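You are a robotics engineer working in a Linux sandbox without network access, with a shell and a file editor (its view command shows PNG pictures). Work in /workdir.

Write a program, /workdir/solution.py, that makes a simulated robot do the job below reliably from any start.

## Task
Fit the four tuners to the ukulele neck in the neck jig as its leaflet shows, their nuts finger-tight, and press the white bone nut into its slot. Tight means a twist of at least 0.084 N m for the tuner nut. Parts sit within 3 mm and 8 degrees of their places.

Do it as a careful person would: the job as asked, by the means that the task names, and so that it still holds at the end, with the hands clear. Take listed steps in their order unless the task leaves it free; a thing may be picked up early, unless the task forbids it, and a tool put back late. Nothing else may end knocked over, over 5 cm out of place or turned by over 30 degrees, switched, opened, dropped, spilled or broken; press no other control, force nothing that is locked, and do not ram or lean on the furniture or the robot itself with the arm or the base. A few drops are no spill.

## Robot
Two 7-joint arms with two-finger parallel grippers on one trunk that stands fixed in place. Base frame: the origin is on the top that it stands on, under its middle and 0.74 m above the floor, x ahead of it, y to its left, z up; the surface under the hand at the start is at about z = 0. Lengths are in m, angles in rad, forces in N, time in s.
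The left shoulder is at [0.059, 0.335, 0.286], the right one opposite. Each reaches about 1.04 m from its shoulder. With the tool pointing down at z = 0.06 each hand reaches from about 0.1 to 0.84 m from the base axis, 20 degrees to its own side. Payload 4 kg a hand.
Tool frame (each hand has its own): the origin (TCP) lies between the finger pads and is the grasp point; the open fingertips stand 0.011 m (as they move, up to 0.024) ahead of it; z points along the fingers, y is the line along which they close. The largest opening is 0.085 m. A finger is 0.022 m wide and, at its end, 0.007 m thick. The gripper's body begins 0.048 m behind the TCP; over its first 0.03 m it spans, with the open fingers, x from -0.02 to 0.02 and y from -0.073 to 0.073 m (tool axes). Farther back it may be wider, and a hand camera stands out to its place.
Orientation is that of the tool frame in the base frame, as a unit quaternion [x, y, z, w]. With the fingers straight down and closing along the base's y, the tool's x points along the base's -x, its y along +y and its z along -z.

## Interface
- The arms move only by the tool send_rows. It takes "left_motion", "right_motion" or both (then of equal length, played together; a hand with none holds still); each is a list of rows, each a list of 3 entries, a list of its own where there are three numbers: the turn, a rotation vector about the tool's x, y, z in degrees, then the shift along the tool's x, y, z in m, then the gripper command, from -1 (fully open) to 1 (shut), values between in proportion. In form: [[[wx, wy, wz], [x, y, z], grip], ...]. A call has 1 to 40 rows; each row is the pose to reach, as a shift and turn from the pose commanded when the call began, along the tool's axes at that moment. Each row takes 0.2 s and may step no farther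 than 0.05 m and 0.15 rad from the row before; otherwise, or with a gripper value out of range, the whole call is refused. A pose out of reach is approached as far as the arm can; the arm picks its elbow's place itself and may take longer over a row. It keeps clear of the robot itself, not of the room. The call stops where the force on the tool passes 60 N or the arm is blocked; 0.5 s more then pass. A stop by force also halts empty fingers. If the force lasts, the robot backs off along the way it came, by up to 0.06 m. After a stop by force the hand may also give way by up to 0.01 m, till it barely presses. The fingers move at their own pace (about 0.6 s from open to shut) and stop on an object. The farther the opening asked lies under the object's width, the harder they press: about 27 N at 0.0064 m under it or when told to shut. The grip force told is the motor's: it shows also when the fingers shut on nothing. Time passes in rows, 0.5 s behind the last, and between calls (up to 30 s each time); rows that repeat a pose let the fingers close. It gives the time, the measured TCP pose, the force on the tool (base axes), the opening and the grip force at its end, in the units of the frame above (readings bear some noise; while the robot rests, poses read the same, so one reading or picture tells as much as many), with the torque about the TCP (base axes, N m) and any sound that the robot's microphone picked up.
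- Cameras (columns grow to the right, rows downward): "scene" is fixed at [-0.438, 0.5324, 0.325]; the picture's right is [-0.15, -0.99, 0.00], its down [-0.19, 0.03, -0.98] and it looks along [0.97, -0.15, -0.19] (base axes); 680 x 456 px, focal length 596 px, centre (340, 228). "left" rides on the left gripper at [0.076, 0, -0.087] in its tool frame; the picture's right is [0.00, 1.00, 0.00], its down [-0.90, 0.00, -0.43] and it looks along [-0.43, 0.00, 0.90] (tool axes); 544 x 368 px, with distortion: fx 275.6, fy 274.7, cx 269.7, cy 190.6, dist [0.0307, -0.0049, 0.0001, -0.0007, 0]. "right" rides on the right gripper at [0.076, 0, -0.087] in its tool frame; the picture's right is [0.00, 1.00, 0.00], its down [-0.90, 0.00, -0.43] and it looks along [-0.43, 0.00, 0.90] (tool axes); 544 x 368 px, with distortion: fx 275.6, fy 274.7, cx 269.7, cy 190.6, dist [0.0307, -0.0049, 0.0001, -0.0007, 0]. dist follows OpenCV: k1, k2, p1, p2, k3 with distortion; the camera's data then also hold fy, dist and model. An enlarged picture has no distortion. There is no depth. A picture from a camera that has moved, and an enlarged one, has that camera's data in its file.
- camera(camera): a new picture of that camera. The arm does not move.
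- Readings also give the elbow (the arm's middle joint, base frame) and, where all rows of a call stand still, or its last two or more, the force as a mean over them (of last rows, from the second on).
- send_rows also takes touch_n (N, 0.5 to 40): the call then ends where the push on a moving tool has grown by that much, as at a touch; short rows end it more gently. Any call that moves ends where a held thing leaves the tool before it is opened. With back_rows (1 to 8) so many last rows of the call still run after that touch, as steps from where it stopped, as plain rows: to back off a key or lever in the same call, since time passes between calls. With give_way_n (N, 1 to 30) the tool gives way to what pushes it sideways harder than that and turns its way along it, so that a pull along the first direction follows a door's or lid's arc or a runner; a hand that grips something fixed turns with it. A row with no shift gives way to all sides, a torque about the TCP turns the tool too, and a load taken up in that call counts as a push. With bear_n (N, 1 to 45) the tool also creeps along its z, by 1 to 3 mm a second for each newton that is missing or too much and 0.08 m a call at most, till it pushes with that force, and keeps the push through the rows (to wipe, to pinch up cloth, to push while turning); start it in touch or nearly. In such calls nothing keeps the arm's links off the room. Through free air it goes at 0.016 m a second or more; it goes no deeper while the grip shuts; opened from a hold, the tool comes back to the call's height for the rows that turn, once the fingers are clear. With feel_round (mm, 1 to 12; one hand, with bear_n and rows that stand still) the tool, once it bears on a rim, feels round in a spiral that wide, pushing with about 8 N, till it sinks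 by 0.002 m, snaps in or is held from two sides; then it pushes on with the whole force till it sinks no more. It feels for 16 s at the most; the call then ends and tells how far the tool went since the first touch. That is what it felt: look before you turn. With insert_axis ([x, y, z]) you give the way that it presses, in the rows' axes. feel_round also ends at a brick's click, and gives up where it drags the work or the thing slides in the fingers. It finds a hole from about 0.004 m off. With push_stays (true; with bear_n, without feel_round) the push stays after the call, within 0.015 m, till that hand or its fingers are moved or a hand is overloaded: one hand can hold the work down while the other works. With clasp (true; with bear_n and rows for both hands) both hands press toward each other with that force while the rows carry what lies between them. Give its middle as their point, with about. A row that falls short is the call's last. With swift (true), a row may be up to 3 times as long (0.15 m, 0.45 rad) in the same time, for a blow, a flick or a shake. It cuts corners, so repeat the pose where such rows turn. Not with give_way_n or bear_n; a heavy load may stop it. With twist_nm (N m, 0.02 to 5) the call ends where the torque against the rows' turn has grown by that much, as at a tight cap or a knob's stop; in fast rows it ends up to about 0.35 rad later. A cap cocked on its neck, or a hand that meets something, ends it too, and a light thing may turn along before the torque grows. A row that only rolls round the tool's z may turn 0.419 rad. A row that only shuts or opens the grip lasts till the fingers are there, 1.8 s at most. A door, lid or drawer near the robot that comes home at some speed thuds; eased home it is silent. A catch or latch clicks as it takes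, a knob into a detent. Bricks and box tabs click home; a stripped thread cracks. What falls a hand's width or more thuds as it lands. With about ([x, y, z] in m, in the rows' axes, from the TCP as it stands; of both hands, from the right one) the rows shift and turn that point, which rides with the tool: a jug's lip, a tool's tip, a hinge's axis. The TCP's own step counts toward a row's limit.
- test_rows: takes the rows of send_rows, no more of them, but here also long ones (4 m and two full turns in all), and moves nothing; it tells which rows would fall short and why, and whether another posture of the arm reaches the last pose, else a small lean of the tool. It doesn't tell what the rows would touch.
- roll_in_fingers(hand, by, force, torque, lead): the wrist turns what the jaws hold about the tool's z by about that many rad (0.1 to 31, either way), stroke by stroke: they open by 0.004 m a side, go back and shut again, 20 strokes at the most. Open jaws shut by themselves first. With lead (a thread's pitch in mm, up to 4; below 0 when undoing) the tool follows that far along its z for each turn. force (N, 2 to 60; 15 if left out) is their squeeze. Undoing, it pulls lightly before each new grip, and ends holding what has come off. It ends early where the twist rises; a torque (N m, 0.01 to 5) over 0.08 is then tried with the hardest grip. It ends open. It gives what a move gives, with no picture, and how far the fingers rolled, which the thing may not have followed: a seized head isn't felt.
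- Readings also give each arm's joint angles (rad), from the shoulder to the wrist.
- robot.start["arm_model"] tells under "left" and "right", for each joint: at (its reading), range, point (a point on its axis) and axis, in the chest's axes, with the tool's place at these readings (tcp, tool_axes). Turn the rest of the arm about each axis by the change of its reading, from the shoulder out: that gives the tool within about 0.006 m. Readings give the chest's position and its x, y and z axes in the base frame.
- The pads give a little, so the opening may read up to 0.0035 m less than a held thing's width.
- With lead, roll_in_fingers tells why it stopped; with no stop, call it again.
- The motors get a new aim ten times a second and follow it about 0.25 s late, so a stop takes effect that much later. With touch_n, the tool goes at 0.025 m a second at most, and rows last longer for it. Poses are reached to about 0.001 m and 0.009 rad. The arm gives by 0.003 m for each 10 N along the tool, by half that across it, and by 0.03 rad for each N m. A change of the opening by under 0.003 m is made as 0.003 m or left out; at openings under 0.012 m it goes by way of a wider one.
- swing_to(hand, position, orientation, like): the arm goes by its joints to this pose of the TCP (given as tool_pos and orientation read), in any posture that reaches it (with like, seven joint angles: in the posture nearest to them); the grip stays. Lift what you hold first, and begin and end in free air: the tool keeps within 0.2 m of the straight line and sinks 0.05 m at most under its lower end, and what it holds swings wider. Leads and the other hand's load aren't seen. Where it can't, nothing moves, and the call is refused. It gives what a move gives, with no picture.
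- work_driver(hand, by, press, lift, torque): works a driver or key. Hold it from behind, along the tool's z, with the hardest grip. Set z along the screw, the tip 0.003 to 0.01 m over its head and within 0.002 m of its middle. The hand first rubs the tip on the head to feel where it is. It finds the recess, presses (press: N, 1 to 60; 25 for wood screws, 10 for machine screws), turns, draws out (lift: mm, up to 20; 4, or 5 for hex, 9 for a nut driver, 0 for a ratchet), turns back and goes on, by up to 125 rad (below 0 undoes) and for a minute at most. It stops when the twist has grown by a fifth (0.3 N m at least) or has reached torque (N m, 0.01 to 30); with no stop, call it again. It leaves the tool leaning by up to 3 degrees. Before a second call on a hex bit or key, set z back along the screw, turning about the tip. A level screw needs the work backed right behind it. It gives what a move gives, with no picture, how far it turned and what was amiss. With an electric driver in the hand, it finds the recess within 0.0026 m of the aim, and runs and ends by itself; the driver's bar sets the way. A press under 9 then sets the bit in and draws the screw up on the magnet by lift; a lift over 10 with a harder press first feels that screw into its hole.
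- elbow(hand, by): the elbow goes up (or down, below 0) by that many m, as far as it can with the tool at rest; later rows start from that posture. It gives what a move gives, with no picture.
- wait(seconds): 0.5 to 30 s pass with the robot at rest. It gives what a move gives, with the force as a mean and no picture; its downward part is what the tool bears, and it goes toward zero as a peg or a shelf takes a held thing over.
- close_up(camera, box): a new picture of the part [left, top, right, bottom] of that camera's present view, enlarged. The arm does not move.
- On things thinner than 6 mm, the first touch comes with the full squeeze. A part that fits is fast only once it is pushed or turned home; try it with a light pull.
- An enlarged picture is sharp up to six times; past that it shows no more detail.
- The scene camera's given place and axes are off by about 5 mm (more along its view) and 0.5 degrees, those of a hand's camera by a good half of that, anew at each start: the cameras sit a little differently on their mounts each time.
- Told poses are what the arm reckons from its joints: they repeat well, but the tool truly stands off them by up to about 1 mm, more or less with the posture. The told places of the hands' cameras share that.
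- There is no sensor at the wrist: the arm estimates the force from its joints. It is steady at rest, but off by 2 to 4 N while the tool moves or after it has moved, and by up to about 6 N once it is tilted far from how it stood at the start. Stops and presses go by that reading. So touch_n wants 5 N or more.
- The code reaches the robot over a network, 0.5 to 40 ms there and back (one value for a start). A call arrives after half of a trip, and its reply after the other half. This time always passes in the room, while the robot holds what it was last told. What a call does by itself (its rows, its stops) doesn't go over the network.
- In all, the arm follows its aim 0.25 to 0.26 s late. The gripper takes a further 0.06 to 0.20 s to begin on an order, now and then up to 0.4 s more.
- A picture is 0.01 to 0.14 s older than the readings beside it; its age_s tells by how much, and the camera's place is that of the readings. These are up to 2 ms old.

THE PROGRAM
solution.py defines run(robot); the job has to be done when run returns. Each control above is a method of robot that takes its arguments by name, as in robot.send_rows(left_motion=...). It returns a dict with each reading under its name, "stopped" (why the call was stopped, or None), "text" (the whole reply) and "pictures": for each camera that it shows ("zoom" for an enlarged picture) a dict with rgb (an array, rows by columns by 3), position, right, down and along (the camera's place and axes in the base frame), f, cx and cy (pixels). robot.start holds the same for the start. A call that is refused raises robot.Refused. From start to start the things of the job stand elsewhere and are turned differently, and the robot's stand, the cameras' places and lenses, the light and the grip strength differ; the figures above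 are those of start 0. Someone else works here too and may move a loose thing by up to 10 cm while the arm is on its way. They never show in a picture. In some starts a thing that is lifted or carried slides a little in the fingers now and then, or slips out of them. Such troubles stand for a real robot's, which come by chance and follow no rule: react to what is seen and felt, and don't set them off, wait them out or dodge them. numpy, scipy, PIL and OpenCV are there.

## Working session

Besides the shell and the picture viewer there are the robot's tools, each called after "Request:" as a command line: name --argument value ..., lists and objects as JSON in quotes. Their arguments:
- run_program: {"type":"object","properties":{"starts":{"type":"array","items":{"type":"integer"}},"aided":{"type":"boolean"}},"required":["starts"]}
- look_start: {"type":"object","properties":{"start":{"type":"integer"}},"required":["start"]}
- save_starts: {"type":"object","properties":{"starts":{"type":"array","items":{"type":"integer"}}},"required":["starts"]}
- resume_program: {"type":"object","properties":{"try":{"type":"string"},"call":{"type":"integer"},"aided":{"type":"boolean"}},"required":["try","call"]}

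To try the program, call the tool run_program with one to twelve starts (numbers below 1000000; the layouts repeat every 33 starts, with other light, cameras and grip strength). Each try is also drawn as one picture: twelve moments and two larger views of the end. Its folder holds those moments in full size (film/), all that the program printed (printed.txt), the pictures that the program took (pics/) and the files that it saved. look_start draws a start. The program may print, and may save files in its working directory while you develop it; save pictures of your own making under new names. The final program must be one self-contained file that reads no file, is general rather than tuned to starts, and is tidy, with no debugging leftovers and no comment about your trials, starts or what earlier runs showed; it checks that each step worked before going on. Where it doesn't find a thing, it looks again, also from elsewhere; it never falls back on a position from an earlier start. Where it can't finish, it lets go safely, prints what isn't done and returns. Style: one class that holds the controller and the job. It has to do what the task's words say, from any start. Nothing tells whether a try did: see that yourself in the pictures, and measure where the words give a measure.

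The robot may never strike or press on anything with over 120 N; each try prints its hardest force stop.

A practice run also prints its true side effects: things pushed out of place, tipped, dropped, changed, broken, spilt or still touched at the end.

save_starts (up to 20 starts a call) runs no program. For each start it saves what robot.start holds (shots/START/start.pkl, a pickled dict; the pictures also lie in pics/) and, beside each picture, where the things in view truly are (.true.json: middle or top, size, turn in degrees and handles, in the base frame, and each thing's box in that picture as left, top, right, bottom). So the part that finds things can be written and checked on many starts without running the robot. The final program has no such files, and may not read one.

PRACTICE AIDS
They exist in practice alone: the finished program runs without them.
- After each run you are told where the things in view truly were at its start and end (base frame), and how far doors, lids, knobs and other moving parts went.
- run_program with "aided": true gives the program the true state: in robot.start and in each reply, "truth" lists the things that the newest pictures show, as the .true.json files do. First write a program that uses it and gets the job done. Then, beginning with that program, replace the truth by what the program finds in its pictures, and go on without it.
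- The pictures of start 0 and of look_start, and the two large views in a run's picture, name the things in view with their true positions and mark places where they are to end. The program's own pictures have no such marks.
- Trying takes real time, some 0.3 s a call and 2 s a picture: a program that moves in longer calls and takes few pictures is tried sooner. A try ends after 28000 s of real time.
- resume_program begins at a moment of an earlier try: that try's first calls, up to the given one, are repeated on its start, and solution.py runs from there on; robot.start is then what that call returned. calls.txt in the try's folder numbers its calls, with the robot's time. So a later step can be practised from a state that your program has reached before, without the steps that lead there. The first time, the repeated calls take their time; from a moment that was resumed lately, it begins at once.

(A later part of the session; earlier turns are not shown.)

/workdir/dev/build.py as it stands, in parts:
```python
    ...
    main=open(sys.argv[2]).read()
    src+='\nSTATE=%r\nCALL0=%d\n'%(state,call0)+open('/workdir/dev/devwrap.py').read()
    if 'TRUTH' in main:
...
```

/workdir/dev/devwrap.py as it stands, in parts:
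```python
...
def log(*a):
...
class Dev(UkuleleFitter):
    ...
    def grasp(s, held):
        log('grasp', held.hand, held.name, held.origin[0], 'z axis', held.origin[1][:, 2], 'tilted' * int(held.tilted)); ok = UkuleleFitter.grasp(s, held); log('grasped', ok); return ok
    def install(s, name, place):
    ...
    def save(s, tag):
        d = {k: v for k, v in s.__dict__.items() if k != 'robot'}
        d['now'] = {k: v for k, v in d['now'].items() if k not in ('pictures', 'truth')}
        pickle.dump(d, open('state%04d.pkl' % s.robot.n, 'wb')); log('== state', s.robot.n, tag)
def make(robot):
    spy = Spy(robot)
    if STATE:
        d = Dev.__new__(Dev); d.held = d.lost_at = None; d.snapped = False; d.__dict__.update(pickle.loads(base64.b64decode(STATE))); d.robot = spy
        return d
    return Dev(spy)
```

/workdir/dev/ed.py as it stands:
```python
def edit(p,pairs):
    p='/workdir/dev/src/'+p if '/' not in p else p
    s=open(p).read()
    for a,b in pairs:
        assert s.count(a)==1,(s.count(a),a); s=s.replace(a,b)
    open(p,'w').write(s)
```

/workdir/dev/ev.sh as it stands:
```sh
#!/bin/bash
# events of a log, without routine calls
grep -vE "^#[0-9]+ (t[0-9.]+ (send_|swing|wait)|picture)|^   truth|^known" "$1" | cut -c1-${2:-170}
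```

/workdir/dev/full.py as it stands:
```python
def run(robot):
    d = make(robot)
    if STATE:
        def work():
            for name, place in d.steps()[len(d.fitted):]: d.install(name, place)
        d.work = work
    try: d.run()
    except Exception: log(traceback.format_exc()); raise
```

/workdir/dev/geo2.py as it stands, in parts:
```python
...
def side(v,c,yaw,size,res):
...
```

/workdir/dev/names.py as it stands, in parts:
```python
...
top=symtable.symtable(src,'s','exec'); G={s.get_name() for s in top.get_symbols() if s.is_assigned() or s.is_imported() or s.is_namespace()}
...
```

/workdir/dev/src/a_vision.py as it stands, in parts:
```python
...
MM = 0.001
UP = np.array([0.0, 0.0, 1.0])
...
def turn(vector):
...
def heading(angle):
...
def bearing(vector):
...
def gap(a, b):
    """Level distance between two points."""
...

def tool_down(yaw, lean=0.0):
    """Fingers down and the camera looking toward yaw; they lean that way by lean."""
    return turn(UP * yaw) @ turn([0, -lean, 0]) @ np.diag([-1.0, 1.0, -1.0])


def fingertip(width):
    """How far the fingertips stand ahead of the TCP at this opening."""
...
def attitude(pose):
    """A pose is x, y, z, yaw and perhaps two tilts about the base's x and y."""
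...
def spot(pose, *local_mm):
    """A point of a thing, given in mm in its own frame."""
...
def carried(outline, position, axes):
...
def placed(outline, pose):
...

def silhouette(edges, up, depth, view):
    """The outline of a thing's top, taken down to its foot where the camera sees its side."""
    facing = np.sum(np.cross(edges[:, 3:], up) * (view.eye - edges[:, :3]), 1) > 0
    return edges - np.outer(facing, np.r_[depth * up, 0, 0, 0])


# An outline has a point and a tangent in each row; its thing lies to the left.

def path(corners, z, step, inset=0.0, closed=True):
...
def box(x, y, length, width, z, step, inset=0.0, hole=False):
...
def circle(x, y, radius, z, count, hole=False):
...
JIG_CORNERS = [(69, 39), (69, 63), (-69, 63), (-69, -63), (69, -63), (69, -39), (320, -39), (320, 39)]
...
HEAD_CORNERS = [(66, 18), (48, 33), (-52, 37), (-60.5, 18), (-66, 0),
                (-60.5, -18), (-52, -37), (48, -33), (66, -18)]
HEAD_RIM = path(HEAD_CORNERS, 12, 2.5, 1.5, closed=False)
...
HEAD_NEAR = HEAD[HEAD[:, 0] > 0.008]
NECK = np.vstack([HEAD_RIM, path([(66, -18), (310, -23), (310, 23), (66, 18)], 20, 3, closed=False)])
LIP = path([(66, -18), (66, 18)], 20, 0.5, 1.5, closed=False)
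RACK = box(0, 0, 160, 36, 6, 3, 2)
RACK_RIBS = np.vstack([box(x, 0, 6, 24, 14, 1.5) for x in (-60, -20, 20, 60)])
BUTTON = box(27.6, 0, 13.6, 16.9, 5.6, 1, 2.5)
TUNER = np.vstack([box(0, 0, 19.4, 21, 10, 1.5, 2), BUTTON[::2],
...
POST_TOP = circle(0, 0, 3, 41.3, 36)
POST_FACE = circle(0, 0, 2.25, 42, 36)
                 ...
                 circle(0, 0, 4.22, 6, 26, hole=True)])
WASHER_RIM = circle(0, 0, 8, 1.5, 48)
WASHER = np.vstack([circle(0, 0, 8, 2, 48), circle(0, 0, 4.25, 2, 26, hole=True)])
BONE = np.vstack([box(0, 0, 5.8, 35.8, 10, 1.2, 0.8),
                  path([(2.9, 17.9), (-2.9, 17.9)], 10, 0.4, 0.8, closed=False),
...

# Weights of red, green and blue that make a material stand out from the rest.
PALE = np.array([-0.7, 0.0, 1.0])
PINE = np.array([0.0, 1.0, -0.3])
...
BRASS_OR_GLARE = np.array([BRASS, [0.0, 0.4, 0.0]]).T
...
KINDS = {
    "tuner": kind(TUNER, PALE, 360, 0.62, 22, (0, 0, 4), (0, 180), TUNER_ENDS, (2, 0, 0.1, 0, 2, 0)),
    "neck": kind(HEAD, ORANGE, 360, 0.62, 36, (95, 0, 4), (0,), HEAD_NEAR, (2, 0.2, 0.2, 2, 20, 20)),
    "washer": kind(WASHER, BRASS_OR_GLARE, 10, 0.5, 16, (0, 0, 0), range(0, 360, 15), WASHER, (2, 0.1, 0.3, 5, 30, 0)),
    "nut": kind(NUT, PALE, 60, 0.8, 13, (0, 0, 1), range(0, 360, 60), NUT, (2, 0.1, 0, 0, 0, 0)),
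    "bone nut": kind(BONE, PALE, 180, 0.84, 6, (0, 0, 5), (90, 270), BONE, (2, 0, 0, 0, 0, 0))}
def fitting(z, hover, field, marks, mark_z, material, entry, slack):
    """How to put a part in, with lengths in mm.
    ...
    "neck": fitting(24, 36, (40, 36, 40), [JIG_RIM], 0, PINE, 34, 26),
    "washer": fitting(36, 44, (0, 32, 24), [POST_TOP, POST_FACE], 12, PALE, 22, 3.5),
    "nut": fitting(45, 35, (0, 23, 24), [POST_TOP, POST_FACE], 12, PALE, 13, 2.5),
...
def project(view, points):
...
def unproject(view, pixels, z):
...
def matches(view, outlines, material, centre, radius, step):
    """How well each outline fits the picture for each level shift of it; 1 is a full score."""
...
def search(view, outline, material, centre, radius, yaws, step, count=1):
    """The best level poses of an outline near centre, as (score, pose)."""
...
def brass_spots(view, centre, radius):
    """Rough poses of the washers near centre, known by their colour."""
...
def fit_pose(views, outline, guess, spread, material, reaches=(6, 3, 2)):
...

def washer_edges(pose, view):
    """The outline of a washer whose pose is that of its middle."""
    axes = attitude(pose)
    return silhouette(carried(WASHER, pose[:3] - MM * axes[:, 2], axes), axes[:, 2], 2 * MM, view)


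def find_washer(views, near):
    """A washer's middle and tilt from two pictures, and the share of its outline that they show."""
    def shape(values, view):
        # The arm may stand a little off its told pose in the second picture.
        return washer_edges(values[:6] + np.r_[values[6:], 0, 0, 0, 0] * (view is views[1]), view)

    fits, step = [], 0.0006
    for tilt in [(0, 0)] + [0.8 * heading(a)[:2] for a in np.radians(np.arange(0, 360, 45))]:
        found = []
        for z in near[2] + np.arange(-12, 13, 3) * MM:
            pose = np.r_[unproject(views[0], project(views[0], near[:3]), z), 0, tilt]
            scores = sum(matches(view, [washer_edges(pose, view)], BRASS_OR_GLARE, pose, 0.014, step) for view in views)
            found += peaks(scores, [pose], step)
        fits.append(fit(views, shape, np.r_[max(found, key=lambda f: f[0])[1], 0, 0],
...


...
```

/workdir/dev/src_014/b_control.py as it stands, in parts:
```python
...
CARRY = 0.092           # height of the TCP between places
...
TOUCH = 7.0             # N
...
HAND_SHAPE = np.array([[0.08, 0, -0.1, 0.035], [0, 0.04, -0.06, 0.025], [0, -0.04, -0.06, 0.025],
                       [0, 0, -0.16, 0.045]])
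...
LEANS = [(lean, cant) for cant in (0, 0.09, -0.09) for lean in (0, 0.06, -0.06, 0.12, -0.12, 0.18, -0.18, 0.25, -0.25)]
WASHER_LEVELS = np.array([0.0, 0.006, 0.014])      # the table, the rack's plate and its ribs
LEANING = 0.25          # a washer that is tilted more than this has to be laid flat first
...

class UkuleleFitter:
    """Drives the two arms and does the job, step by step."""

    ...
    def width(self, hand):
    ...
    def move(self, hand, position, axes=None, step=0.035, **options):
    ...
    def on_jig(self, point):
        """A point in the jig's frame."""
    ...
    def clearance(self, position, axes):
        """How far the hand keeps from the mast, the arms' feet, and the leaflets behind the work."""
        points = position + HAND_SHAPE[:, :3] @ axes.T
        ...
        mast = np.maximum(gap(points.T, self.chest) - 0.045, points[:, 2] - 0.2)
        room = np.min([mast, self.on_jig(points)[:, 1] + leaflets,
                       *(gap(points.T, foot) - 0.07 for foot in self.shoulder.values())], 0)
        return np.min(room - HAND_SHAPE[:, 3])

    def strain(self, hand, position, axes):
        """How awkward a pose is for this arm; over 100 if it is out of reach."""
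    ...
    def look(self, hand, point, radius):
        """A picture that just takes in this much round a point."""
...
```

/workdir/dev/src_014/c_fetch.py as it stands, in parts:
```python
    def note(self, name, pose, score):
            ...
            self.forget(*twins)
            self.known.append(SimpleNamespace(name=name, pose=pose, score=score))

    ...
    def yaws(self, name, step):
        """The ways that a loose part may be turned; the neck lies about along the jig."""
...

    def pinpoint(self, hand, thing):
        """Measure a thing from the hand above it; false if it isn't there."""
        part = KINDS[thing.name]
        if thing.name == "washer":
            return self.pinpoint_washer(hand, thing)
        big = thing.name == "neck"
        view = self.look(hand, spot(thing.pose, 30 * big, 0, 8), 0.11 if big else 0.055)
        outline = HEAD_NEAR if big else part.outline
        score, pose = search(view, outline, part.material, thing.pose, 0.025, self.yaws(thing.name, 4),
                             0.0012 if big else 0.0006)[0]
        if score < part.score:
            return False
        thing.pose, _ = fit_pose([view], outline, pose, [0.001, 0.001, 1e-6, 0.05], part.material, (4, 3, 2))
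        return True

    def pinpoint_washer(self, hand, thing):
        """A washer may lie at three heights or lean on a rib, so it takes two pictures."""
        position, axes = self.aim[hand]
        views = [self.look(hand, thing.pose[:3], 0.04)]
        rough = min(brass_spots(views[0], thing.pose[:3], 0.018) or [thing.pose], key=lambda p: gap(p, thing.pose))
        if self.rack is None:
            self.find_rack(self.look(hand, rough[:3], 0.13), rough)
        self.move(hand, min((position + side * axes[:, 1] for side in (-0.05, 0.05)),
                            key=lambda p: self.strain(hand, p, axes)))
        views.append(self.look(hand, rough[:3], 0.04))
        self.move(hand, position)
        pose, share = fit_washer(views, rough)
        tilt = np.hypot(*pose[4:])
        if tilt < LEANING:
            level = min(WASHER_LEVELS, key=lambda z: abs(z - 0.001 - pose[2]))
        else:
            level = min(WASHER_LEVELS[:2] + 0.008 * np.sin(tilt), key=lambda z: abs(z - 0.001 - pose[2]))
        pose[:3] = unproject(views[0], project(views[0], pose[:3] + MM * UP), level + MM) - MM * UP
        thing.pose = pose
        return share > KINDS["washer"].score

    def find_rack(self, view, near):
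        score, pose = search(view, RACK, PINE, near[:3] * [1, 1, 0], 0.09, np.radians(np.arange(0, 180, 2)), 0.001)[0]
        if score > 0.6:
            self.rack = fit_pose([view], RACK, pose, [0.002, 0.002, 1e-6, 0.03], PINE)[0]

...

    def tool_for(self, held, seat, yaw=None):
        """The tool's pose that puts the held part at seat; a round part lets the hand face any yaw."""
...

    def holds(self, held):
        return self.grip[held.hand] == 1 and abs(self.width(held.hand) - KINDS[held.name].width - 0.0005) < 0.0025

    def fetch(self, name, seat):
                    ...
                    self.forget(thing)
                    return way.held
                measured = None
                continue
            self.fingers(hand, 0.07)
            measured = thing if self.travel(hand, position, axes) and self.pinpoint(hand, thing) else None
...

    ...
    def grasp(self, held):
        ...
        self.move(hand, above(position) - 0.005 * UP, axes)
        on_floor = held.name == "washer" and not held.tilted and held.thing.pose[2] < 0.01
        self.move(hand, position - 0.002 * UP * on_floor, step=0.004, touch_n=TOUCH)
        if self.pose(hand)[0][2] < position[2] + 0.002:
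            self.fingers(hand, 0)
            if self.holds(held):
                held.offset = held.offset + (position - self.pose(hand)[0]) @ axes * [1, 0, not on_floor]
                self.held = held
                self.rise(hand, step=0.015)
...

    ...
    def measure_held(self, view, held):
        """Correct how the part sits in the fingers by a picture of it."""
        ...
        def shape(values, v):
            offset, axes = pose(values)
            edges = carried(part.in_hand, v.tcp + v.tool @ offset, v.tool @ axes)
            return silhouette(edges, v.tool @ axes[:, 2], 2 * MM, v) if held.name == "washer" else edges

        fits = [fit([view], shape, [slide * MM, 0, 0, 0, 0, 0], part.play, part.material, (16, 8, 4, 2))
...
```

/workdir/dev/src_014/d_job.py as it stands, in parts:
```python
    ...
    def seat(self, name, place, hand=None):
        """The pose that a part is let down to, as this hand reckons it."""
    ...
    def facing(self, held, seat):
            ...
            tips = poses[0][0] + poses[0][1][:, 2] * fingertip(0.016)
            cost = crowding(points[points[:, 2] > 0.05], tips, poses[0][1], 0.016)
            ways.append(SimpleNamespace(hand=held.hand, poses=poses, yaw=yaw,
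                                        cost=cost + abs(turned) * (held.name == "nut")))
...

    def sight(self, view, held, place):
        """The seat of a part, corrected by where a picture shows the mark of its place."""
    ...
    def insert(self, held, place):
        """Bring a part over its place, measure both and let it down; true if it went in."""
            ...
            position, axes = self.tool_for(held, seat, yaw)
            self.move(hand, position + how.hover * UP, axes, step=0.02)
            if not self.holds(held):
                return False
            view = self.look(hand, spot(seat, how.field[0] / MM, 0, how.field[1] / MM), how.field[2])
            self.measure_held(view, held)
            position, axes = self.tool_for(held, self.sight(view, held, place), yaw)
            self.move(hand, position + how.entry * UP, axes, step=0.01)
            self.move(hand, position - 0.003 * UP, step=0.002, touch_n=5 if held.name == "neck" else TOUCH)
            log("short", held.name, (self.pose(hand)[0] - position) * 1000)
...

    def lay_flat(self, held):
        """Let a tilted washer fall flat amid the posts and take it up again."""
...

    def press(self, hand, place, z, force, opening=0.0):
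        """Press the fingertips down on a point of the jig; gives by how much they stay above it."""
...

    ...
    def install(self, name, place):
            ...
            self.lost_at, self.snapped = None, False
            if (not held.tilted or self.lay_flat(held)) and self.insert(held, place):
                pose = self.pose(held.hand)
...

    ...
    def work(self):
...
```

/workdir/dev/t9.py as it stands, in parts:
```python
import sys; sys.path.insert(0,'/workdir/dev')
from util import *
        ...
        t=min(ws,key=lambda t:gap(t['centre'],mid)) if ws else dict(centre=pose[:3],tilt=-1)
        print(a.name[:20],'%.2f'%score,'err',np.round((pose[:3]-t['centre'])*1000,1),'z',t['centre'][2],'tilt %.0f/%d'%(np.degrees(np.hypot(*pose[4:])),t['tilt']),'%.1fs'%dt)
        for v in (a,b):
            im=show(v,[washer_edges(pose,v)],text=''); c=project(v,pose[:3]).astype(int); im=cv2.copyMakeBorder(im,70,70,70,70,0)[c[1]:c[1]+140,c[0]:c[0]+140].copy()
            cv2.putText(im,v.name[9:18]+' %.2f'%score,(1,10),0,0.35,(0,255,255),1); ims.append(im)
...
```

```bash
cd /workdir && cat > /tmp/e3.py <<'EOF'
import sys; sys.path.insert(0,'/workdir/dev')
from ed import edit
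def between(f,a,b,new):
    s=open(f).read(); i=s.index(a); j=s.index(b,i); open(f,'w').write(s[:i]+new+s[j:])
A,B,C,D=['/workdir/dev/src/'+n for n in ('a_vision.py','b_control.py','c_fetch.py','d_job.py')]
edit(A,[('''NECK = np.vstack([HEAD_RIM, path([(66, -18), (310, -23), (310, 23), (66, 18)], 20, 3, closed=False)])
''',''),
('''RACK_RIBS = np.vstack([box(x, 0, 6, 24, 14, 1.5) for x in (-60, -20, 20, 60)])
''',''),
('''WASHER_RIM = circle(0, 0, 8, 1.5, 48)
WASHER = np.vstack([circle(0, 0, 8, 2, 48), circle(0, 0, 4.25, 2, 26, hole=True)])
''','''WASHER_RIM = circle(0, 0, 7.9, 1.5, 48)
WASHER = np.vstack([circle(0, 0, 7.85, 1.8, 48), circle(0, 0, 4.35, 1.8, 26, hole=True)])
'''),
('''
# Weights of red''','''
# The level faces that a loose part may lie on.
JIG_TOPS = [path(JIG_CORNERS, 12, 3), box(0, 0, 88, 72, 15, 3)]
NECK_TOPS = [path(HEAD_CORNERS, 12, 3), path([(66, -18), (310, -23), (310, 23), (66, 18)], 20, 3)]
RACK_TOPS = [box(0, 0, 160, 36, 6, 3)] + [box(x, 0, 6, 24, 14, 1.5) for x in (-60, -20, 20, 60)]

# Weights of red'''),
('''def silhouette(edges, up, depth, view):
    """The outline of a thing's top, taken down to its foot where the camera sees its side."""
    facing = np.sum(np.cross(edges[:, 3:], up) * (view.eye - edges[:, :3]), 1) > 0
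    return edges - np.outer(facing, np.r_[depth * up, 0, 0, 0])


''',''),
('''def washer_edges(pose, view):
    """The outline of a washer whose pose is that of its middle."""
    axes = attitude(pose)
    return silhouette(carried(WASHER, pose[:3] - MM * axes[:, 2], axes), axes[:, 2], 2 * MM, view)
''','''def washer_edges(position, axes, view):
    """The outline of a washer's top, taken down to its foot where the camera sees its side."""
    edges = carried(WASHER, position, axes)
    facing = np.sum(np.cross(edges[:, 3:], axes[:, 2]) * (view.eye - edges[:, :3]), 1) > 0
    return edges - np.outer(facing, np.r_[1.6 * MM * axes[:, 2], 0, 0, 0])
'''),
('''    """A washer's middle and tilt from two pictures''','''    """A washer's height and tilt from two pictures'''),
('''        return washer_edges(values[:6] + np.r_[values[6:], 0, 0, 0, 0] * (view is views[1]), view)
''','''        return washer_edges(values[:3] + np.r_[values[6:], 0] * (view is views[1]), attitude(values), view)
'''),
('''            scores = sum(matches(view, [washer_edges(pose, view)], BRASS_OR_GLARE, pose, 0.014, step) for view in views)
''','''            scores = sum(matches(view, [washer_edges(pose[:3], attitude(pose), view)], BRASS_OR_GLARE,
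                                 pose, 0.014, step) for view in views)
'''),
('''def tool_down(yaw''','''def tilt_of(axes):
    """The angle between the third of these axes and the vertical."""
    return np.arccos(min(1.0, abs(axes[2, 2])))


def tool_down(yaw'''),
])
between(B,'WASHER_LEVELS =','class UkuleleFitter','''LEANING = 0.22          # a washer that seems tilted by less than this lies flat
PAD = 0.011             # half the width of a finger


def above(position):
    return np.array([*position[:2], CARRY])


def lowest(tips, axes):
    """The height of the fingers' lower corners."""
    return tips[2] - PAD * abs(axes[2, 0])


def crowding(points, tips, axes, width):
    """A cost for these points, and all under them, being in the way of a hand whose fingers end at tips."""
    foot = lowest(tips, axes)
    points = points[points[:, 2] > foot + 0.0005]
    balls = tips + (HAND_SHAPE[:, :3] - fingertip(width) * UP) @ axes.T
    apart = np.linalg.norm(points[:, None] - balls, axis=2) - HAND_SHAPE[:, 3]
    near = points[gap(points.T, tips) < 0.06]
    x, y, z = ((np.vstack([near - np.outer(near[:, 2] - foot, t * UP) for t in (0, 0.3, 0.6)]) - tips) @ axes).T
    outside = width / 2 + 0.012 + np.clip(-z - 0.003, 0, 0.012)
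    room = np.max([np.abs(x) - PAD, np.abs(y) - outside, width / 2 - np.abs(y), z], 0)
    return 2000 * max(0, 0.003 - min(room.min(initial=1), apart.min(initial=1)))


''')
edit(B,[('''        room = np.min([mast, self.on_jig(points)[:, 1] + leaflets,
''','''        room = np.min([mast, self.on_jig(points)[:, 1] + leaflets, points[:, 2] + 0.02,
'''),
('''    """How far the hand keeps from the mast, the arms' feet, and the leaflets behind the work."""''','''    """How far the hand keeps from the table, the mast, the arms' feet, and the leaflets behind."""'''),
])
between(C,'    def pinpoint(self','    def tool_for','''    def pinpoint(self, hand, thing):
        """Measure a thing from the hand above it; false if it isn't there."""
        part = KINDS[thing.name]
        for washer in [t for t in self.known if t.name == "washer" and gap(t.pose, thing.pose) < 0.07][:1]:
            if self.rack is None:
                self.find_rack(self.look(hand, washer.pose[:3], 0.13), washer.pose)
        if thing.name == "washer":
            return self.pinpoint_washer(hand, thing)
        big = thing.name == "neck"
        view = self.look(hand, spot(thing.pose, 30 * big, 0, 8), 0.11 if big else 0.055)
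        outline = HEAD_NEAR if big else part.outline
        score, pose = search(view, outline, part.material, thing.pose, 0.025, self.yaws(thing.name, 4),
                             0.0012 if big else 0.0006)[0]
        if score < part.score:
            return False
        thing.pose, _ = fit_pose([view], outline, pose, [0.001, 0.001, 1e-6, 0.05], part.material, (4, 3, 2))
        return True

    def pinpoint_washer(self, hand, thing):
        """A washer may lie at any height or lean, so it takes two pictures, one from straight above."""
        (position, axes), near = self.aim[hand], thing.pose[:3]
        views = [self.look(hand, near, 0.04)]
        shift = min((0.08 * heading(a) for a in np.radians(np.arange(0, 360, 15))),
                    key=lambda s: self.strain(hand, position + s, axes)
                    + 100 * min(gap(views[0].eye + s, near), max(0.03, gap(views[0].eye, near))))
        self.move(hand, position + shift)
        views.append(self.look(hand, near, 0.04))
        self.move(hand, position)
        spots = [s for view in views for s in brass_spots(view, near, 0.024)]
        if not spots:
            return False
        pose, share = find_washer(views, min(spots, key=lambda s: gap(s, near)))
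        log("washer", round(share, 2), pose)
        pose[4:] *= tilt_of(attitude(pose)) > LEANING
        foot = pose[2] - 0.008 * np.sin(tilt_of(attitude(pose)))
        floor = min(self.levels(pose, 0.009), key=lambda z: abs(z - foot))
        pose[:3] = unproject(views[0], project(views[0], pose[:3]), pose[2] + floor - foot)
        thing.pose = pose
        return share > KINDS["washer"].score

    def find_rack(self, view, near):
        score, pose = search(view, RACK, PINE, near[:3] * [1, 1, 0], 0.09, np.radians(np.arange(0, 180, 2)), 0.001)[0]
        if score > 0.6:
            self.rack = fit_pose([view], RACK, pose, [0.002, 0.002, 1e-6, 0.03], PINE)[0]

    def surfaces(self):
        """The outlines of the level faces that a part may lie on."""
        bodies = [(JIG_TOPS, self.jig)] + [(RACK_TOPS, self.rack)] * (self.rack is not None)
        bodies += [(NECK_TOPS, thing.pose) for thing in self.known + self.fitted if thing.name == "neck"]
        return [placed(top, pose) for tops, pose in bodies for top in tops]

    def levels(self, point, margin=0.0):
        """The heights of the faces that reach to within margin of a point."""
        return [0.0] + [top[0, 2] for top in self.surfaces() if cv2.pointPolygonTest(
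            top[:, :2].astype(np.float32), tuple(point[:2].tolist()), True) > -margin]

    # ------------------------------------------------------------ taking things

    def obstacles(self, point, but=None):
        """Points on the upper edges of all that lies round a point."""
        outlines = self.surfaces()
        for other in self.known + self.fitted:
            if other is not but and other.name != "neck":
                outlines.append(placed(KINDS[other.name].outline, other.pose))
                if other.name == "tuner" and gap(other.pose, point) > 0.01:
                    outlines.append(placed(POST_TOP[::3], other.pose))
        points = np.vstack(outlines)[:, :3]
        return points[gap(points.T, point) < 0.2]

    def holds_on(self, thing):
        """Where the fingertips can take a part: their place, the tool's axes, its cant, and a cost."""
        part = KINDS[thing.name]
        for turned, (lean, cant) in itertools.product(part.turns, LEANS):
            raised = PAD * abs(lean) + (part.width / 2 + 0.007) * abs(cant)
            yield (spot(thing.pose, *part.hold / MM) + raised * UP, tool_down(thing.pose[3] + turned, lean),
                   cant, 40 * abs(lean) + 90 * abs(cant))

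    def holds_on_washer(self, thing):
        """The pads take a washer by its rim; one that lies flat on a face only by their corners."""
        middle, normal = spot(thing.pose, 0, 0, 1), attitude(thing.pose)[:, 2]
        tilt = tilt_of(attitude(thing.pose))
        floor = thing.pose[2] - 0.008 * np.sin(tilt)
        for yaw in bearing(-normal) + np.radians([0, 8, -8]) if tilt else KINDS["washer"].turns:
            sides = [max(self.levels(middle + side * heading(yaw + np.pi / 2))) for side in (-0.009, 0.009)]
            if not tilt and max(sides) > floor - 0.004:
                for lean, cost in ((-0.35, 4), (0.35, 10)):
                    axes = tool_down(yaw, lean)
                    yield middle + 0.0007 * axes[:, 2] - np.sign(lean) * 0.01 * axes[:, 0], axes, 0, cost
                continue
            for lean, slide in itertools.product((0, 0.15, 0.3, 0.45) if tilt else (0, -0.2, 0.2),
                                                 np.array([0, 2, -2, 4, -4, 6, -6, 8, -8]) * MM):
                axes = tool_down(yaw, lean)
                tips = middle + 0.0025 * axes[:, 2] + slide * axes[:, 0]
                if lowest(tips, axes) > (floor if tilt else max(sides)):
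                    yield tips, axes, 0, 12 * (lean ** 2 + (tilt - lean) ** 2) + 200 * abs(slide)

    def grasps(self, thing, seat):
        """The ways to take a thing and then to bring it to its seat."""
        part, pose = KINDS[thing.name], thing.pose
        points = self.obstacles(spot(pose, *part.hold / MM), thing)
        for tips, axes, cant, cost in (self.holds_on_washer if thing.name == "washer" else self.holds_on)(thing):
            cost += crowding(points, tips, axes, part.width) + 8 * thing.misses
            # The pads square the part up, so that it can be tilted only about their closing line.
            square = turn(axes[:, 1] * (np.r_[pose[4:], 0, 0][:2] @ axes[:2, 1])) @ turn(pose[3] * UP)
            canted = axes @ turn([cant, 0, 0])
            for hand in self.jig_for:
                held = SimpleNamespace(name=thing.name, hand=hand, thing=thing, axes=axes.T @ square,
                                       offset=(pose[:3] - tips) @ axes + UP * fingertip(part.width),
                                       origin=(tips - canted[:, 2] * fingertip(part.width), canted))
                yaw = bearing(seat[:3] - self.shoulder[hand]) + np.pi if part.period < 2 else None
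                poses = [held.origin, self.tool_for(held, seat, yaw)]
                yield SimpleNamespace(hand=hand, held=held, cost=cost,
                                      poses=[(above(p), a) for p, a in poses] + poses)

''')
edit(C,[('SimpleNamespace(name=name, pose=pose, score=score))','SimpleNamespace(name=name, pose=pose, score=score, misses=0))'),
('''        return self.grip[held.hand] == 1 and abs(self.width(held.hand) - KINDS[held.name].width - 0.0005) < 0.0025
''','''        return self.grip[held.hand] == 1 and abs(self.width(held.hand) - KINDS[held.name].width) < 0.003
'''),
('''                    return way.held
                measured = None
''','''                    return way.held
                thing.misses += 1
                measured = None
'''),
('''        on_floor = held.name == "washer" and not held.tilted and held.thing.pose[2] < 0.01
        self.move(hand, position - 0.002 * UP * on_floor, step=0.004, touch_n=TOUCH)
''','''        by_corners = held.name == "washer" and abs(held.offset[0]) > 0.009
        self.move(hand, position - 0.0025 * UP * by_corners, step=0.004, touch_n=TOUCH)
'''),
('''                held.offset = held.offset + (position - self.pose(hand)[0]) @ axes * [1, 0, not on_floor]
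''','''                held.offset = held.offset + (position - self.pose(hand)[0]) * [1, 1, not by_corners] @ axes * [1, 0, 1]
'''),
('''            edges = carried(part.in_hand, v.tcp + v.tool @ offset, v.tool @ axes)
            return silhouette(edges, v.tool @ axes[:, 2], 2 * MM, v) if held.name == "washer" else edges
''','''            place = v.tcp + v.tool @ offset, v.tool @ axes
            return washer_edges(*place, v) if held.name == "washer" else carried(part.in_hand, *place)
'''),
])
between(D,'    def lay_flat','    def press','')
edit(D,[('(not held.tilted or self.lay_flat(held)) and ',''),
('''            self.move(hand, position + how.hover * UP, axes, step=0.02)
            if not self.holds(held):
                return False
            view = self.look(hand, spot(seat, how.field[0] / MM, 0, how.field[1] / MM), how.field[2])
            self.measure_held(view, held)
            position, axes = self.tool_for(held, self.sight(view, held, place), yaw)
            self.move(hand, position + how.entry * UP, axes, step=0.01)
''','''            # A camera that leans over a round part sees the post only if the part stands off it.
            aside = -how.hover * axes[:, 2] * [1, 1, 0] * (yaw is not None and axes[2, 0] > 0)
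            self.move(hand, position + how.hover * UP + aside, axes, step=0.02)
            if not self.holds(held):
                return False
            view = self.look(hand, spot(seat, how.field[0] / MM, 0, how.field[1] / MM) + aside / 2, how.field[2])
            self.measure_held(view, held)
            position, axes = self.tool_for(held, self.sight(view, held, place), yaw)
            self.move(hand, position + how.entry * UP, axes, step=0.01)
            position[2] += max(0, seat[2] - lowest(position + fingertip(self.width(hand)) * axes[:, 2], axes))
'''),
('''    "washer": fitting''' if 0 else '''            cost = crowding(points[points[:, 2] > 0.05], tips, poses[0][1], 0.016)
''','''            cost = crowding(points[points[:, 2] > 0.04], tips, poses[0][1], 0.016)
'''),
])
edit(A,[('fitting(36, 44, (0, 32, 24), [POST_TOP, POST_FACE], 12, PALE, 22, 3.5)','fitting(36, 44, (0, 32, 26), [POST_TOP, POST_FACE], 12, PALE, 22, 2)')])
edit('/workdir/dev/devwrap.py',[(", 'tilted' * int(held.tilted))",", 'offset', held.offset * 1000)"),
("d.robot = spy\n","d.robot = spy\n        for t in d.known: t.__dict__.setdefault('misses', 0)\n")])
EOF
python3 /tmp/e3.py && python3 dev/build.py lib && python3 dev/names.py; sed -i 's/washer_edges(pose,v)/washer_edges(pose[:3],attitude(pose),v)/; s/pose\[:3\]-t/spot(pose,0,0,1)-t/' dev/t9.py; python3 dev/t9.py 014_start0 014_start6 014_start23 012_start28 | cut -c1-80
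```

```text
unknown attrs set()
unused ['__getattr__', 'json']
014_start0/v0117_pin 0.87 err [ 0.2 -0.1 -0.1] z 0.015 tilt 1/0 2.0s
014_start0/v0124_pin 0.84 err [ 0.4 -0.6  1. ] z 0.015 tilt 4/0 2.0s
014_start0/v0143_pin 0.93 err [-0.  -0.2 -1.4] z 0.015 tilt 1/0 2.0s
014_start0/v0161_pin 0.87 err [ 0.9 -0.3  0.5] z 0.015 tilt 6/0 2.0s
014_start0/v0179_pin 0.95 err [ 0.6 -1.2 -0.6] z 0.013 tilt 53/54 2.0s
014_start0/v0185_pin 0.91 err [-0.  -0.7 -1.7] z 0.013 tilt 11/54 1.7s
014_start6/v0122_pin 0.36 err [ 2.1  8.7 -8.9] z 0.013 tilt 7/56 1.4s
014_start6/v0131_pin 0.91 err [ 0.1 -0.6  0.4] z 0.015 tilt 1/0 1.5s
014_start6/v0149_pin 0.90 err [ 1.2 -0.4 -0.6] z 0.015 tilt 1/0 1.6s
014_start6/v0155_pin 0.84 err [ 2.5 -1.3  2.4] z 0.015 tilt 3/0 2.0s
014_start6/v0164_pin 0.97 err [-0.4 -1.4 -0.3] z 0.007 tilt 1/0 2.0s
014_start6/v0175_pin 0.97 err [-0.8 -2.1  0.4] z 0.007 tilt 1/0 2.0s
014_start6/v0186_pin 0.95 err [-0.5 -1.4 -0.3] z 0.007 tilt 0/0 2.0s
014_start6/v0197_pin 0.96 err [-0.5 -0.3 -1.6] z 0.007 tilt 2/0 1.6s
014_start6/v0206_pin 0.97 err [-0.6 -1.1 -0.9] z 0.007 tilt 1/0 1.4s
014_start6/v0217_pin 0.95 err [-0.8 -0.9 -0.9] z 0.007 tilt 2/0 1.4s
014_start6/v0228_pin 0.95 err [-0.3 -1.  -0.3] z 0.007 tilt 1/0 1.4s
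014_start23/v0117_pi 0.49 err [-0.4  1.3 -0.3] z 0.012 tilt 37/54 1.4s
014_start23/v0124_pi 0.66 err [-1.5  2.3 -5.2] z 0.012 tilt 51/54 1.5s
014_start23/v0146_pi 0.79 err [-0.4  0.6 -0.3] z 0.007 tilt 1/0 1.4s
014_start23/v0157_pi 0.80 err [-0.5  0.3 -0.3] z 0.007 tilt 1/0 1.5s
014_start23/v0168_pi 0.84 err [-0.2 -0.1  0.7] z 0.007 tilt 1/0 1.4s
014_start23/v0179_pi 0.78 err [-0.7 -0.3 -0.1] z 0.007 tilt 1/0 1.4s
014_start23/v0191_pi 0.81 err [-0.9  0.3  0.4] z 0.007 tilt 1/0 1.5s
014_start23/v0202_pi 0.72 err [-0.5  0.1  0.1] z 0.007 tilt 1/0 1.4s
014_start23/v0213_pi 0.93 err [-1.1  0.2 -0.1] z 0.007 tilt 1/0 2.3s
014_start23/v0225_pi 0.94 err [-0.4  0.1 -0. ] z 0.007 tilt 0/0 1.6s
012_start28/v0111_pi 0.91 err [ 0.2 -0.9 -0.6] z 0.015 tilt 2/0 1.7s
012_start28/v0118_pi 0.98 err [ 0.6 -0.6  0.5] z 0.015 tilt 2/0 1.5s
012_start28/v0128_pi 0.77 err [-0.3 -0.1 -0.9] z 0.013 tilt 49/51 1.4s
012_start28/v0134_pi 0.80 err [-0.4  0.2 -0.2] z 0.013 tilt 47/51 1.3s
```

```bash
cd /workdir && sed 's/\[len(d.fitted):\]/[len(d.fitted):9]/' dev/full.py > dev/part.py && python3 dev/build.py dev dev/part.py runs/014_start23/state0113.pkl
```

```text
(no output)
```

Request:
resume_program --try "014_start23" --call 113 --aided true

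```text
start 23: the program crashed; ended at 217 s after 0 calls; force stops 0; side effects: none; picture: runs/017_start23/film.png
truly, at the start (base frame, m): ukulele neck middle [0.431, 0.314, 0.011], turned -87.0 degrees; ukulele tuner middle [0.178, 0.089, 0.021], turned -25.0 degrees; brass tuner washer middle [0.39, -0.037, 0.012], turned -100.0 degrees; ukulele tuner middle [0.199, -0.208, 0.021], turned 86.0 degrees; brass tuner washer middle [0.397, -0.07, 0.011], turned -89.0 degrees; ukulele tuner middle [0.474, -0.082, 0.021], turned 115.0 degrees; brass tuner washer middle [0.401, -0.108, 0.007], turned -89.0 degrees; ukulele tuner middle [0.27, -0.04, 0.021], turned 68.0 degrees; brass tuner washer middle [0.397, -0.173, 0.007], turned -92.0 degrees; tuner nut middle [0.328, -0.105, 0.003], turned -125.0 degrees; tuner nut middle [0.279, -0.148, 0.003], turned -175.0 degrees; tuner nut middle [0.348, -0.203, 0.003], turned -178.0 degrees; white bone nut middle [0.487, -0.216, 0.005], turned 32.0 degrees; tuner leaflet middle [0.622, 0.063, 0.133], turned -91.0 degrees; maple spacer middle [0.362, -0.35, 0.016], turned -90.0 degrees; cream slug coil middle [0.425, -0.39, 0.006], turned -90.0 degrees
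truly, at the end (base frame, m): ukulele neck middle [0.32, 0.213, 0.034], turned -90.0 degrees; ukulele tuner middle [0.352, 0.114, 0.033], turned -90.0 degrees; ukulele tuner middle [0.352, 0.066, 0.033], turned -90.0 degrees; brass tuner washer middle [0.397, -0.07, 0.011], turned -89.0 degrees; ukulele tuner middle [0.288, 0.114, 0.033], turned 90.0 degrees; brass tuner washer middle [0.401, -0.108, 0.007], turned -89.0 degrees; ukulele tuner middle [0.288, 0.066, 0.033], turned 91.0 degrees; brass tuner washer middle [0.397, -0.173, 0.007], turned -92.0 degrees; tuner nut middle [0.328, -0.105, 0.003], turned -125.0 degrees; tuner nut middle [0.279, -0.148, 0.003], turned -175.0 degrees; tuner nut middle [0.348, -0.203, 0.003], turned -178.0 degrees; white bone nut middle [0.487, -0.216, 0.005], turned 32.0 degrees; tuner leaflet middle [0.622, 0.063, 0.133], turned -91.0 degrees; bar magnet middle [0.32, -0.35, 0.016], turned -90.0 degrees; maple spacer middle [0.278, -0.35, 0.016], turned -90.0 degrees; maple spacer middle [0.362, -0.35, 0.016], turned -90.0 degrees
Traceback (most recent call last):
  File "solution.py", line 1313, in run
    try: d.run()
         ~~~~~^^
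  File "solution.py", line 1227, in run
    stage()
    ~~~~~^^
  File "solution.py", line 1311, in work
    for name, place in d.steps()[len(d.fitted):9]: d.install(name, place)
                                                   ~~~~~~~~~^^^^^^^^^^^^^
  File "solution.py", line 1289, in install
    s.save('before %s %s' % (name, place)); UkuleleFitter.install(s, name, place)
    ~~~~~~^^^^^^^^^^^^^^^^^^^^^^^^^^^^^^^^
  File "solution.py", line 1299, in save
    pickle.dump(d, open('state%04d.pkl' % s.robot.n, 'wb')); log('== state', s.robot.n, tag)
    ~~~~~~~~~~~^^^^^^^^^^^^^^^^^^^^^^^^^^^^^^^^^^^^^^^^^^^^
AttributeError: Can't get local object 'run.<locals>.work'
```

```bash
cd /workdir && dev/ev.sh runs/017_start23/log.txt 150 | head -90
```

```text
Traceback (most recent call last):
  File "solution.py", line 1313, in run
    try: d.run()
         ~~~~~^^
  File "solution.py", line 1227, in run
    stage()
    ~~~~~^^
  File "solution.py", line 1311, in work
    for name, place in d.steps()[len(d.fitted):9]: d.install(name, place)
                                                   ~~~~~~~~~^^^^^^^^^^^^^
  File "solution.py", line 1289, in install
    s.save('before %s %s' % (name, place)); UkuleleFitter.install(s, name, place)
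    ~~~~~~^^^^^^^^^^^^^^^^^^^^^^^^^^^^^^^^
  File "solution.py", line 1299, in save
    pickle.dump(d, open('state%04d.pkl' % s.robot.n, 'wb')); log('== state', s.robot.n, tag)
    ~~~~~~~~~~~^^^^^^^^^^^^^^^^^^^^^^^^^^^^^^^^^^^^^^^^^^^^
AttributeError: Can't get local object 'run.<locals>.work'
```

```bash
cd /workdir && sed -i "s/if k != 'robot'}/if k not in ('robot', 'work')}/" dev/devwrap.py && python3 dev/build.py dev dev/part.py runs/014_start23/state0113.pkl
```

```text
(no output)
```

Request:
resume_program --try "014_start23" --call 113 --aided true

```text
start 23: the program ran to its end; ended at 526 s after 178 calls; force stops 0; side effects: none; picture: runs/018_start23/film.png
truly, at the start (base frame, m): ukulele neck middle [0.431, 0.314, 0.011], turned -87.0 degrees; ukulele tuner middle [0.178, 0.089, 0.021], turned -25.0 degrees; brass tuner washer middle [0.39, -0.037, 0.012], turned -100.0 degrees; ukulele tuner middle [0.199, -0.208, 0.021], turned 86.0 degrees; brass tuner washer middle [0.397, -0.07, 0.011], turned -89.0 degrees; ukulele tuner middle [0.474, -0.082, 0.021], turned 115.0 degrees; brass tuner washer middle [0.401, -0.108, 0.007], turned -89.0 degrees; ukulele tuner middle [0.27, -0.04, 0.021], turned 68.0 degrees; brass tuner washer middle [0.397, -0.173, 0.007], turned -92.0 degrees; tuner nut middle [0.328, -0.105, 0.003], turned -125.0 degrees; tuner nut middle [0.279, -0.148, 0.003], turned -175.0 degrees; tuner nut middle [0.348, -0.203, 0.003], turned -178.0 degrees; white bone nut middle [0.487, -0.216, 0.005], turned 32.0 degrees; tuner leaflet middle [0.622, 0.063, 0.133], turned -91.0 degrees; maple spacer middle [0.362, -0.35, 0.016], turned -90.0 degrees; cream slug coil middle [0.425, -0.39, 0.006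], turned -90.0 degrees
truly, at the end (base frame, m): ukulele neck middle [0.32, 0.213, 0.034], turned -90.0 degrees; ukulele tuner middle [0.352, 0.114, 0.033], turned -90.0 degrees; brass tuner washer middle [0.303, -0.03, 0.001], turned -179.0 degrees; ukulele tuner middle [0.352, 0.066, 0.033], turned -90.0 degrees; brass tuner washer middle [0.34, 0.066, 0.037], turned -107.0 degrees; ukulele tuner middle [0.288, 0.114, 0.033], turned 90.0 degrees; brass tuner washer middle [0.399, -0.105, 0.007], turned -93.0 degrees; ukulele tuner middle [0.288, 0.066, 0.033], turned 91.0 degrees; brass tuner washer middle [0.397, -0.173, 0.007], turned -95.0 degrees; tuner nut middle [0.328, -0.105, 0.003], turned -125.0 degrees; tuner nut middle [0.279, -0.148, 0.003], turned -175.0 degrees; tuner nut middle [0.348, -0.203, 0.003], turned -178.0 degrees; white bone nut middle [0.487, -0.216, 0.005], turned 32.0 degrees
Stopped: no washer could be picked up.
Not done: washer, washer, washer, nut, nut, nut, nut, bone nut.
```

```bash
cd /workdir && dev/ev.sh runs/018_start23/log.txt 150 | head -90
```

```text
== state 113 before washer (-24, -20)
washer 0.74 [ 0.3901 -0.0366  0.0113 -0.     -0.8474 -0.4037]
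pinpoint washer True [ 0.39   -0.0369  0.012   0.    ] [ 0.3901 -0.0371  0.0125 -0.     -0.8474 -0.4037]
washer 0.88 [ 0.3897 -0.0366  0.0116  0.     -0.6683 -0.5764]
pinpoint washer True [ 0.3901 -0.0371  0.0125 -0.     -0.8474 -0.4037] [ 0.3894 -0.0361  0.0122  0.     -0.6683 -0.5764]
grasp right washer [ 0.3831 -0.0305  0.0332] z axis [ 0.3272 -0.2866 -0.9004] offset [ 1.5876 -0.1075 22.5696]
grasped False
washer 0.91 [ 0.3998 -0.1068  0.006   0.     -0.0378 -0.1251]
pinpoint washer True [ 0.3992 -0.1062  0.012   0.    ] [ 0.3998 -0.1068  0.006   0.     -0.     -0.    ]
washer 0.87 [ 0.3995 -0.1061  0.0063 -0.     -0.0156  0.0409]
pinpoint washer True [ 0.3998 -0.1068  0.006   0.     -0.     -0.    ] [ 0.3995 -0.1062  0.006  -0.     -0.      0.    ]
grasp right washer [ 0.3995 -0.1048  0.0325] z axis [ 0.      0.3429 -0.9394] offset [-10.3429   0.      24.4044]
grasped False
washer 0.91 [ 0.3953 -0.1721  0.0061 -0.      0.015   0.0718]
pinpoint washer True [ 0.3946 -0.1724  0.012   0.    ] [ 0.3953 -0.1721  0.006  -0.      0.      0.    ]
washer 0.97 [ 0.3953 -0.1732  0.0067 -0.      0.0373  0.0184]
pinpoint washer True [ 0.3953 -0.1721  0.006  -0.      0.      0.    ] [ 0.3953 -0.173   0.006  -0.      0.      0.    ]
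grasp right washer [ 0.3953 -0.1743  0.0325] z axis [-0.     -0.3429 -0.9394] offset [-10.3429   0.      24.4044]
grasped False
washer 0.89 [ 0.3956 -0.0707  0.0095 -0.     -0.5387 -0.0083]
pinpoint washer True [ 0.3963 -0.0704  0.012   0.    ] [ 0.3956 -0.071   0.0101 -0.     -0.5387 -0.0083]
washer 0.86 [ 0.396  -0.0705  0.0083  0.     -0.4866 -0.0379]
pinpoint washer True [ 0.3956 -0.071   0.0101 -0.     -0.5387 -0.0083] [ 0.396  -0.0698  0.0098  0.     -0.4866 -0.0379]
grasp right washer [ 0.3964 -0.0613  0.0323] z axis [ 0.  0. -1.] offset [-8.4644  0.0653 22.5482]
grasped True
held washer 0.86 [  1.5812   0.0659  -0.2051   0.53   -20.9444   0.    ]
mark 0.69 [-0.1355  0.3101  0.0067 -0.    ]
short washer [-0.0949  0.2666  0.0145]
shows [(0.97, np.float64(0.6))]
== state 193 before washer (-24, 20)
washer 0.95 [ 0.3998 -0.1059  0.0075 -0.     -0.0253  0.1242]
pinpoint washer True [ 0.3995 -0.1062  0.006  -0.     -0.      0.    ] [ 0.3998 -0.1062  0.006  -0.     -0.      0.    ]
grasp right washer [ 0.3998 -0.1049  0.0325] z axis [ 0.      0.3429 -0.9394] offset [-10.3429   0.      24.4044]
grasped False
washer 0.97 [ 0.3945 -0.1731  0.007   0.      0.0387  0.0219]
pinpoint washer True [ 0.3953 -0.173   0.006  -0.      0.      0.    ] [ 0.3944 -0.1728  0.006   0.      0.      0.    ]
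grasp right washer [ 0.3944 -0.1741  0.0325] z axis [-0.     -0.3429 -0.9394] offset [-10.3429   0.      24.4044]
grasped False
pinpoint washer False [ 0.3894 -0.0361  0.0122  0.     -0.6683 -0.5764] [ 0.3894 -0.0361  0.0122  0.     -0.6683 -0.5764]
LOOKED ROUND [('nut', 0.96, [0.121, -0.267]), ('washer', 1.0, [0.394, -0.173]), ('nut', 0.97, [0.347, -0.203]), ('bone nut', 0.93, [0.485, -0.216]), (
washer 0.89 [ 0.3695 -0.0314 -0.     -0.      0.0287  0.0082]
pinpoint washer True [ 0.3665 -0.0285  0.012   0.    ] [ 0.3695 -0.0314  0.     -0.      0.      0.    ]
washer 0.9 [ 0.3693 -0.0315  0.0009  0.     -0.1468  0.049 ]
pinpoint washer True [ 0.3695 -0.0314  0.     -0.      0.      0.    ] [ 0.3695 -0.0315  0.      0.     -0.      0.    ]
grasp right washer [ 0.3682 -0.0312  0.0265] z axis [-0.3312  0.0887 -0.9394] offset [-10.3429   0.      24.4044]
grasped False
washer 0.92 [ 0.3975 -0.1063  0.0054  0.     -0.0276 -0.0535]
pinpoint washer True [ 0.3946 -0.1029  0.012   0.    ] [ 0.3975 -0.1059  0.006   0.     -0.     -0.    ]
washer 0.92 [ 0.3971 -0.1054  0.0065  0.     -0.0199  0.0714]
pinpoint washer True [ 0.3975 -0.1059  0.006   0.     -0.     -0.    ] [ 0.3972 -0.1055  0.006   0.     -0.      0.    ]
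grasp right washer [ 0.3972 -0.1042  0.0325] z axis [ 0.      0.3429 -0.9394] offset [-10.3429   0.      24.4044]
grasped False
washer 0.93 [ 0.3692 -0.0307  0.0014 -0.     -0.154   0.0519]
pinpoint washer True [ 0.3695 -0.0315  0.      0.     -0.      0.    ] [ 0.3695 -0.0307  0.     -0.     -0.      0.    ]
grasp right washer [ 0.3682 -0.0304  0.0265] z axis [-0.3312  0.0887 -0.9394] offset [-10.3429   0.      24.4044]
grasped False
washer 0.93 [ 0.3972 -0.1054  0.007  -0.     -0.0236  0.069 ]
pinpoint washer True [ 0.3972 -0.1055  0.006   0.     -0.      0.    ] [ 0.3973 -0.1056  0.006  -0.     -0.      0.    ]
grasp right washer [ 0.3973 -0.1043  0.0325] z axis [ 0.      0.3429 -0.9394] offset [-10.3429   0.      24.4044]
grasped False
pinpoint washer False [ 0.3695 -0.0307  0.     -0.     -0.      0.    ] [ 0.3695 -0.0307  0.     -0.     -0.      0.    ]
LOOKED ROUND [('nut', 0.96, [0.121, -0.267]), ('washer', 1.0, [0.394, -0.173]), ('nut', 0.97, [0.347, -0.203]), ('bone nut', 0.93, [0.485, -0.216]), (
== state 289 end
```

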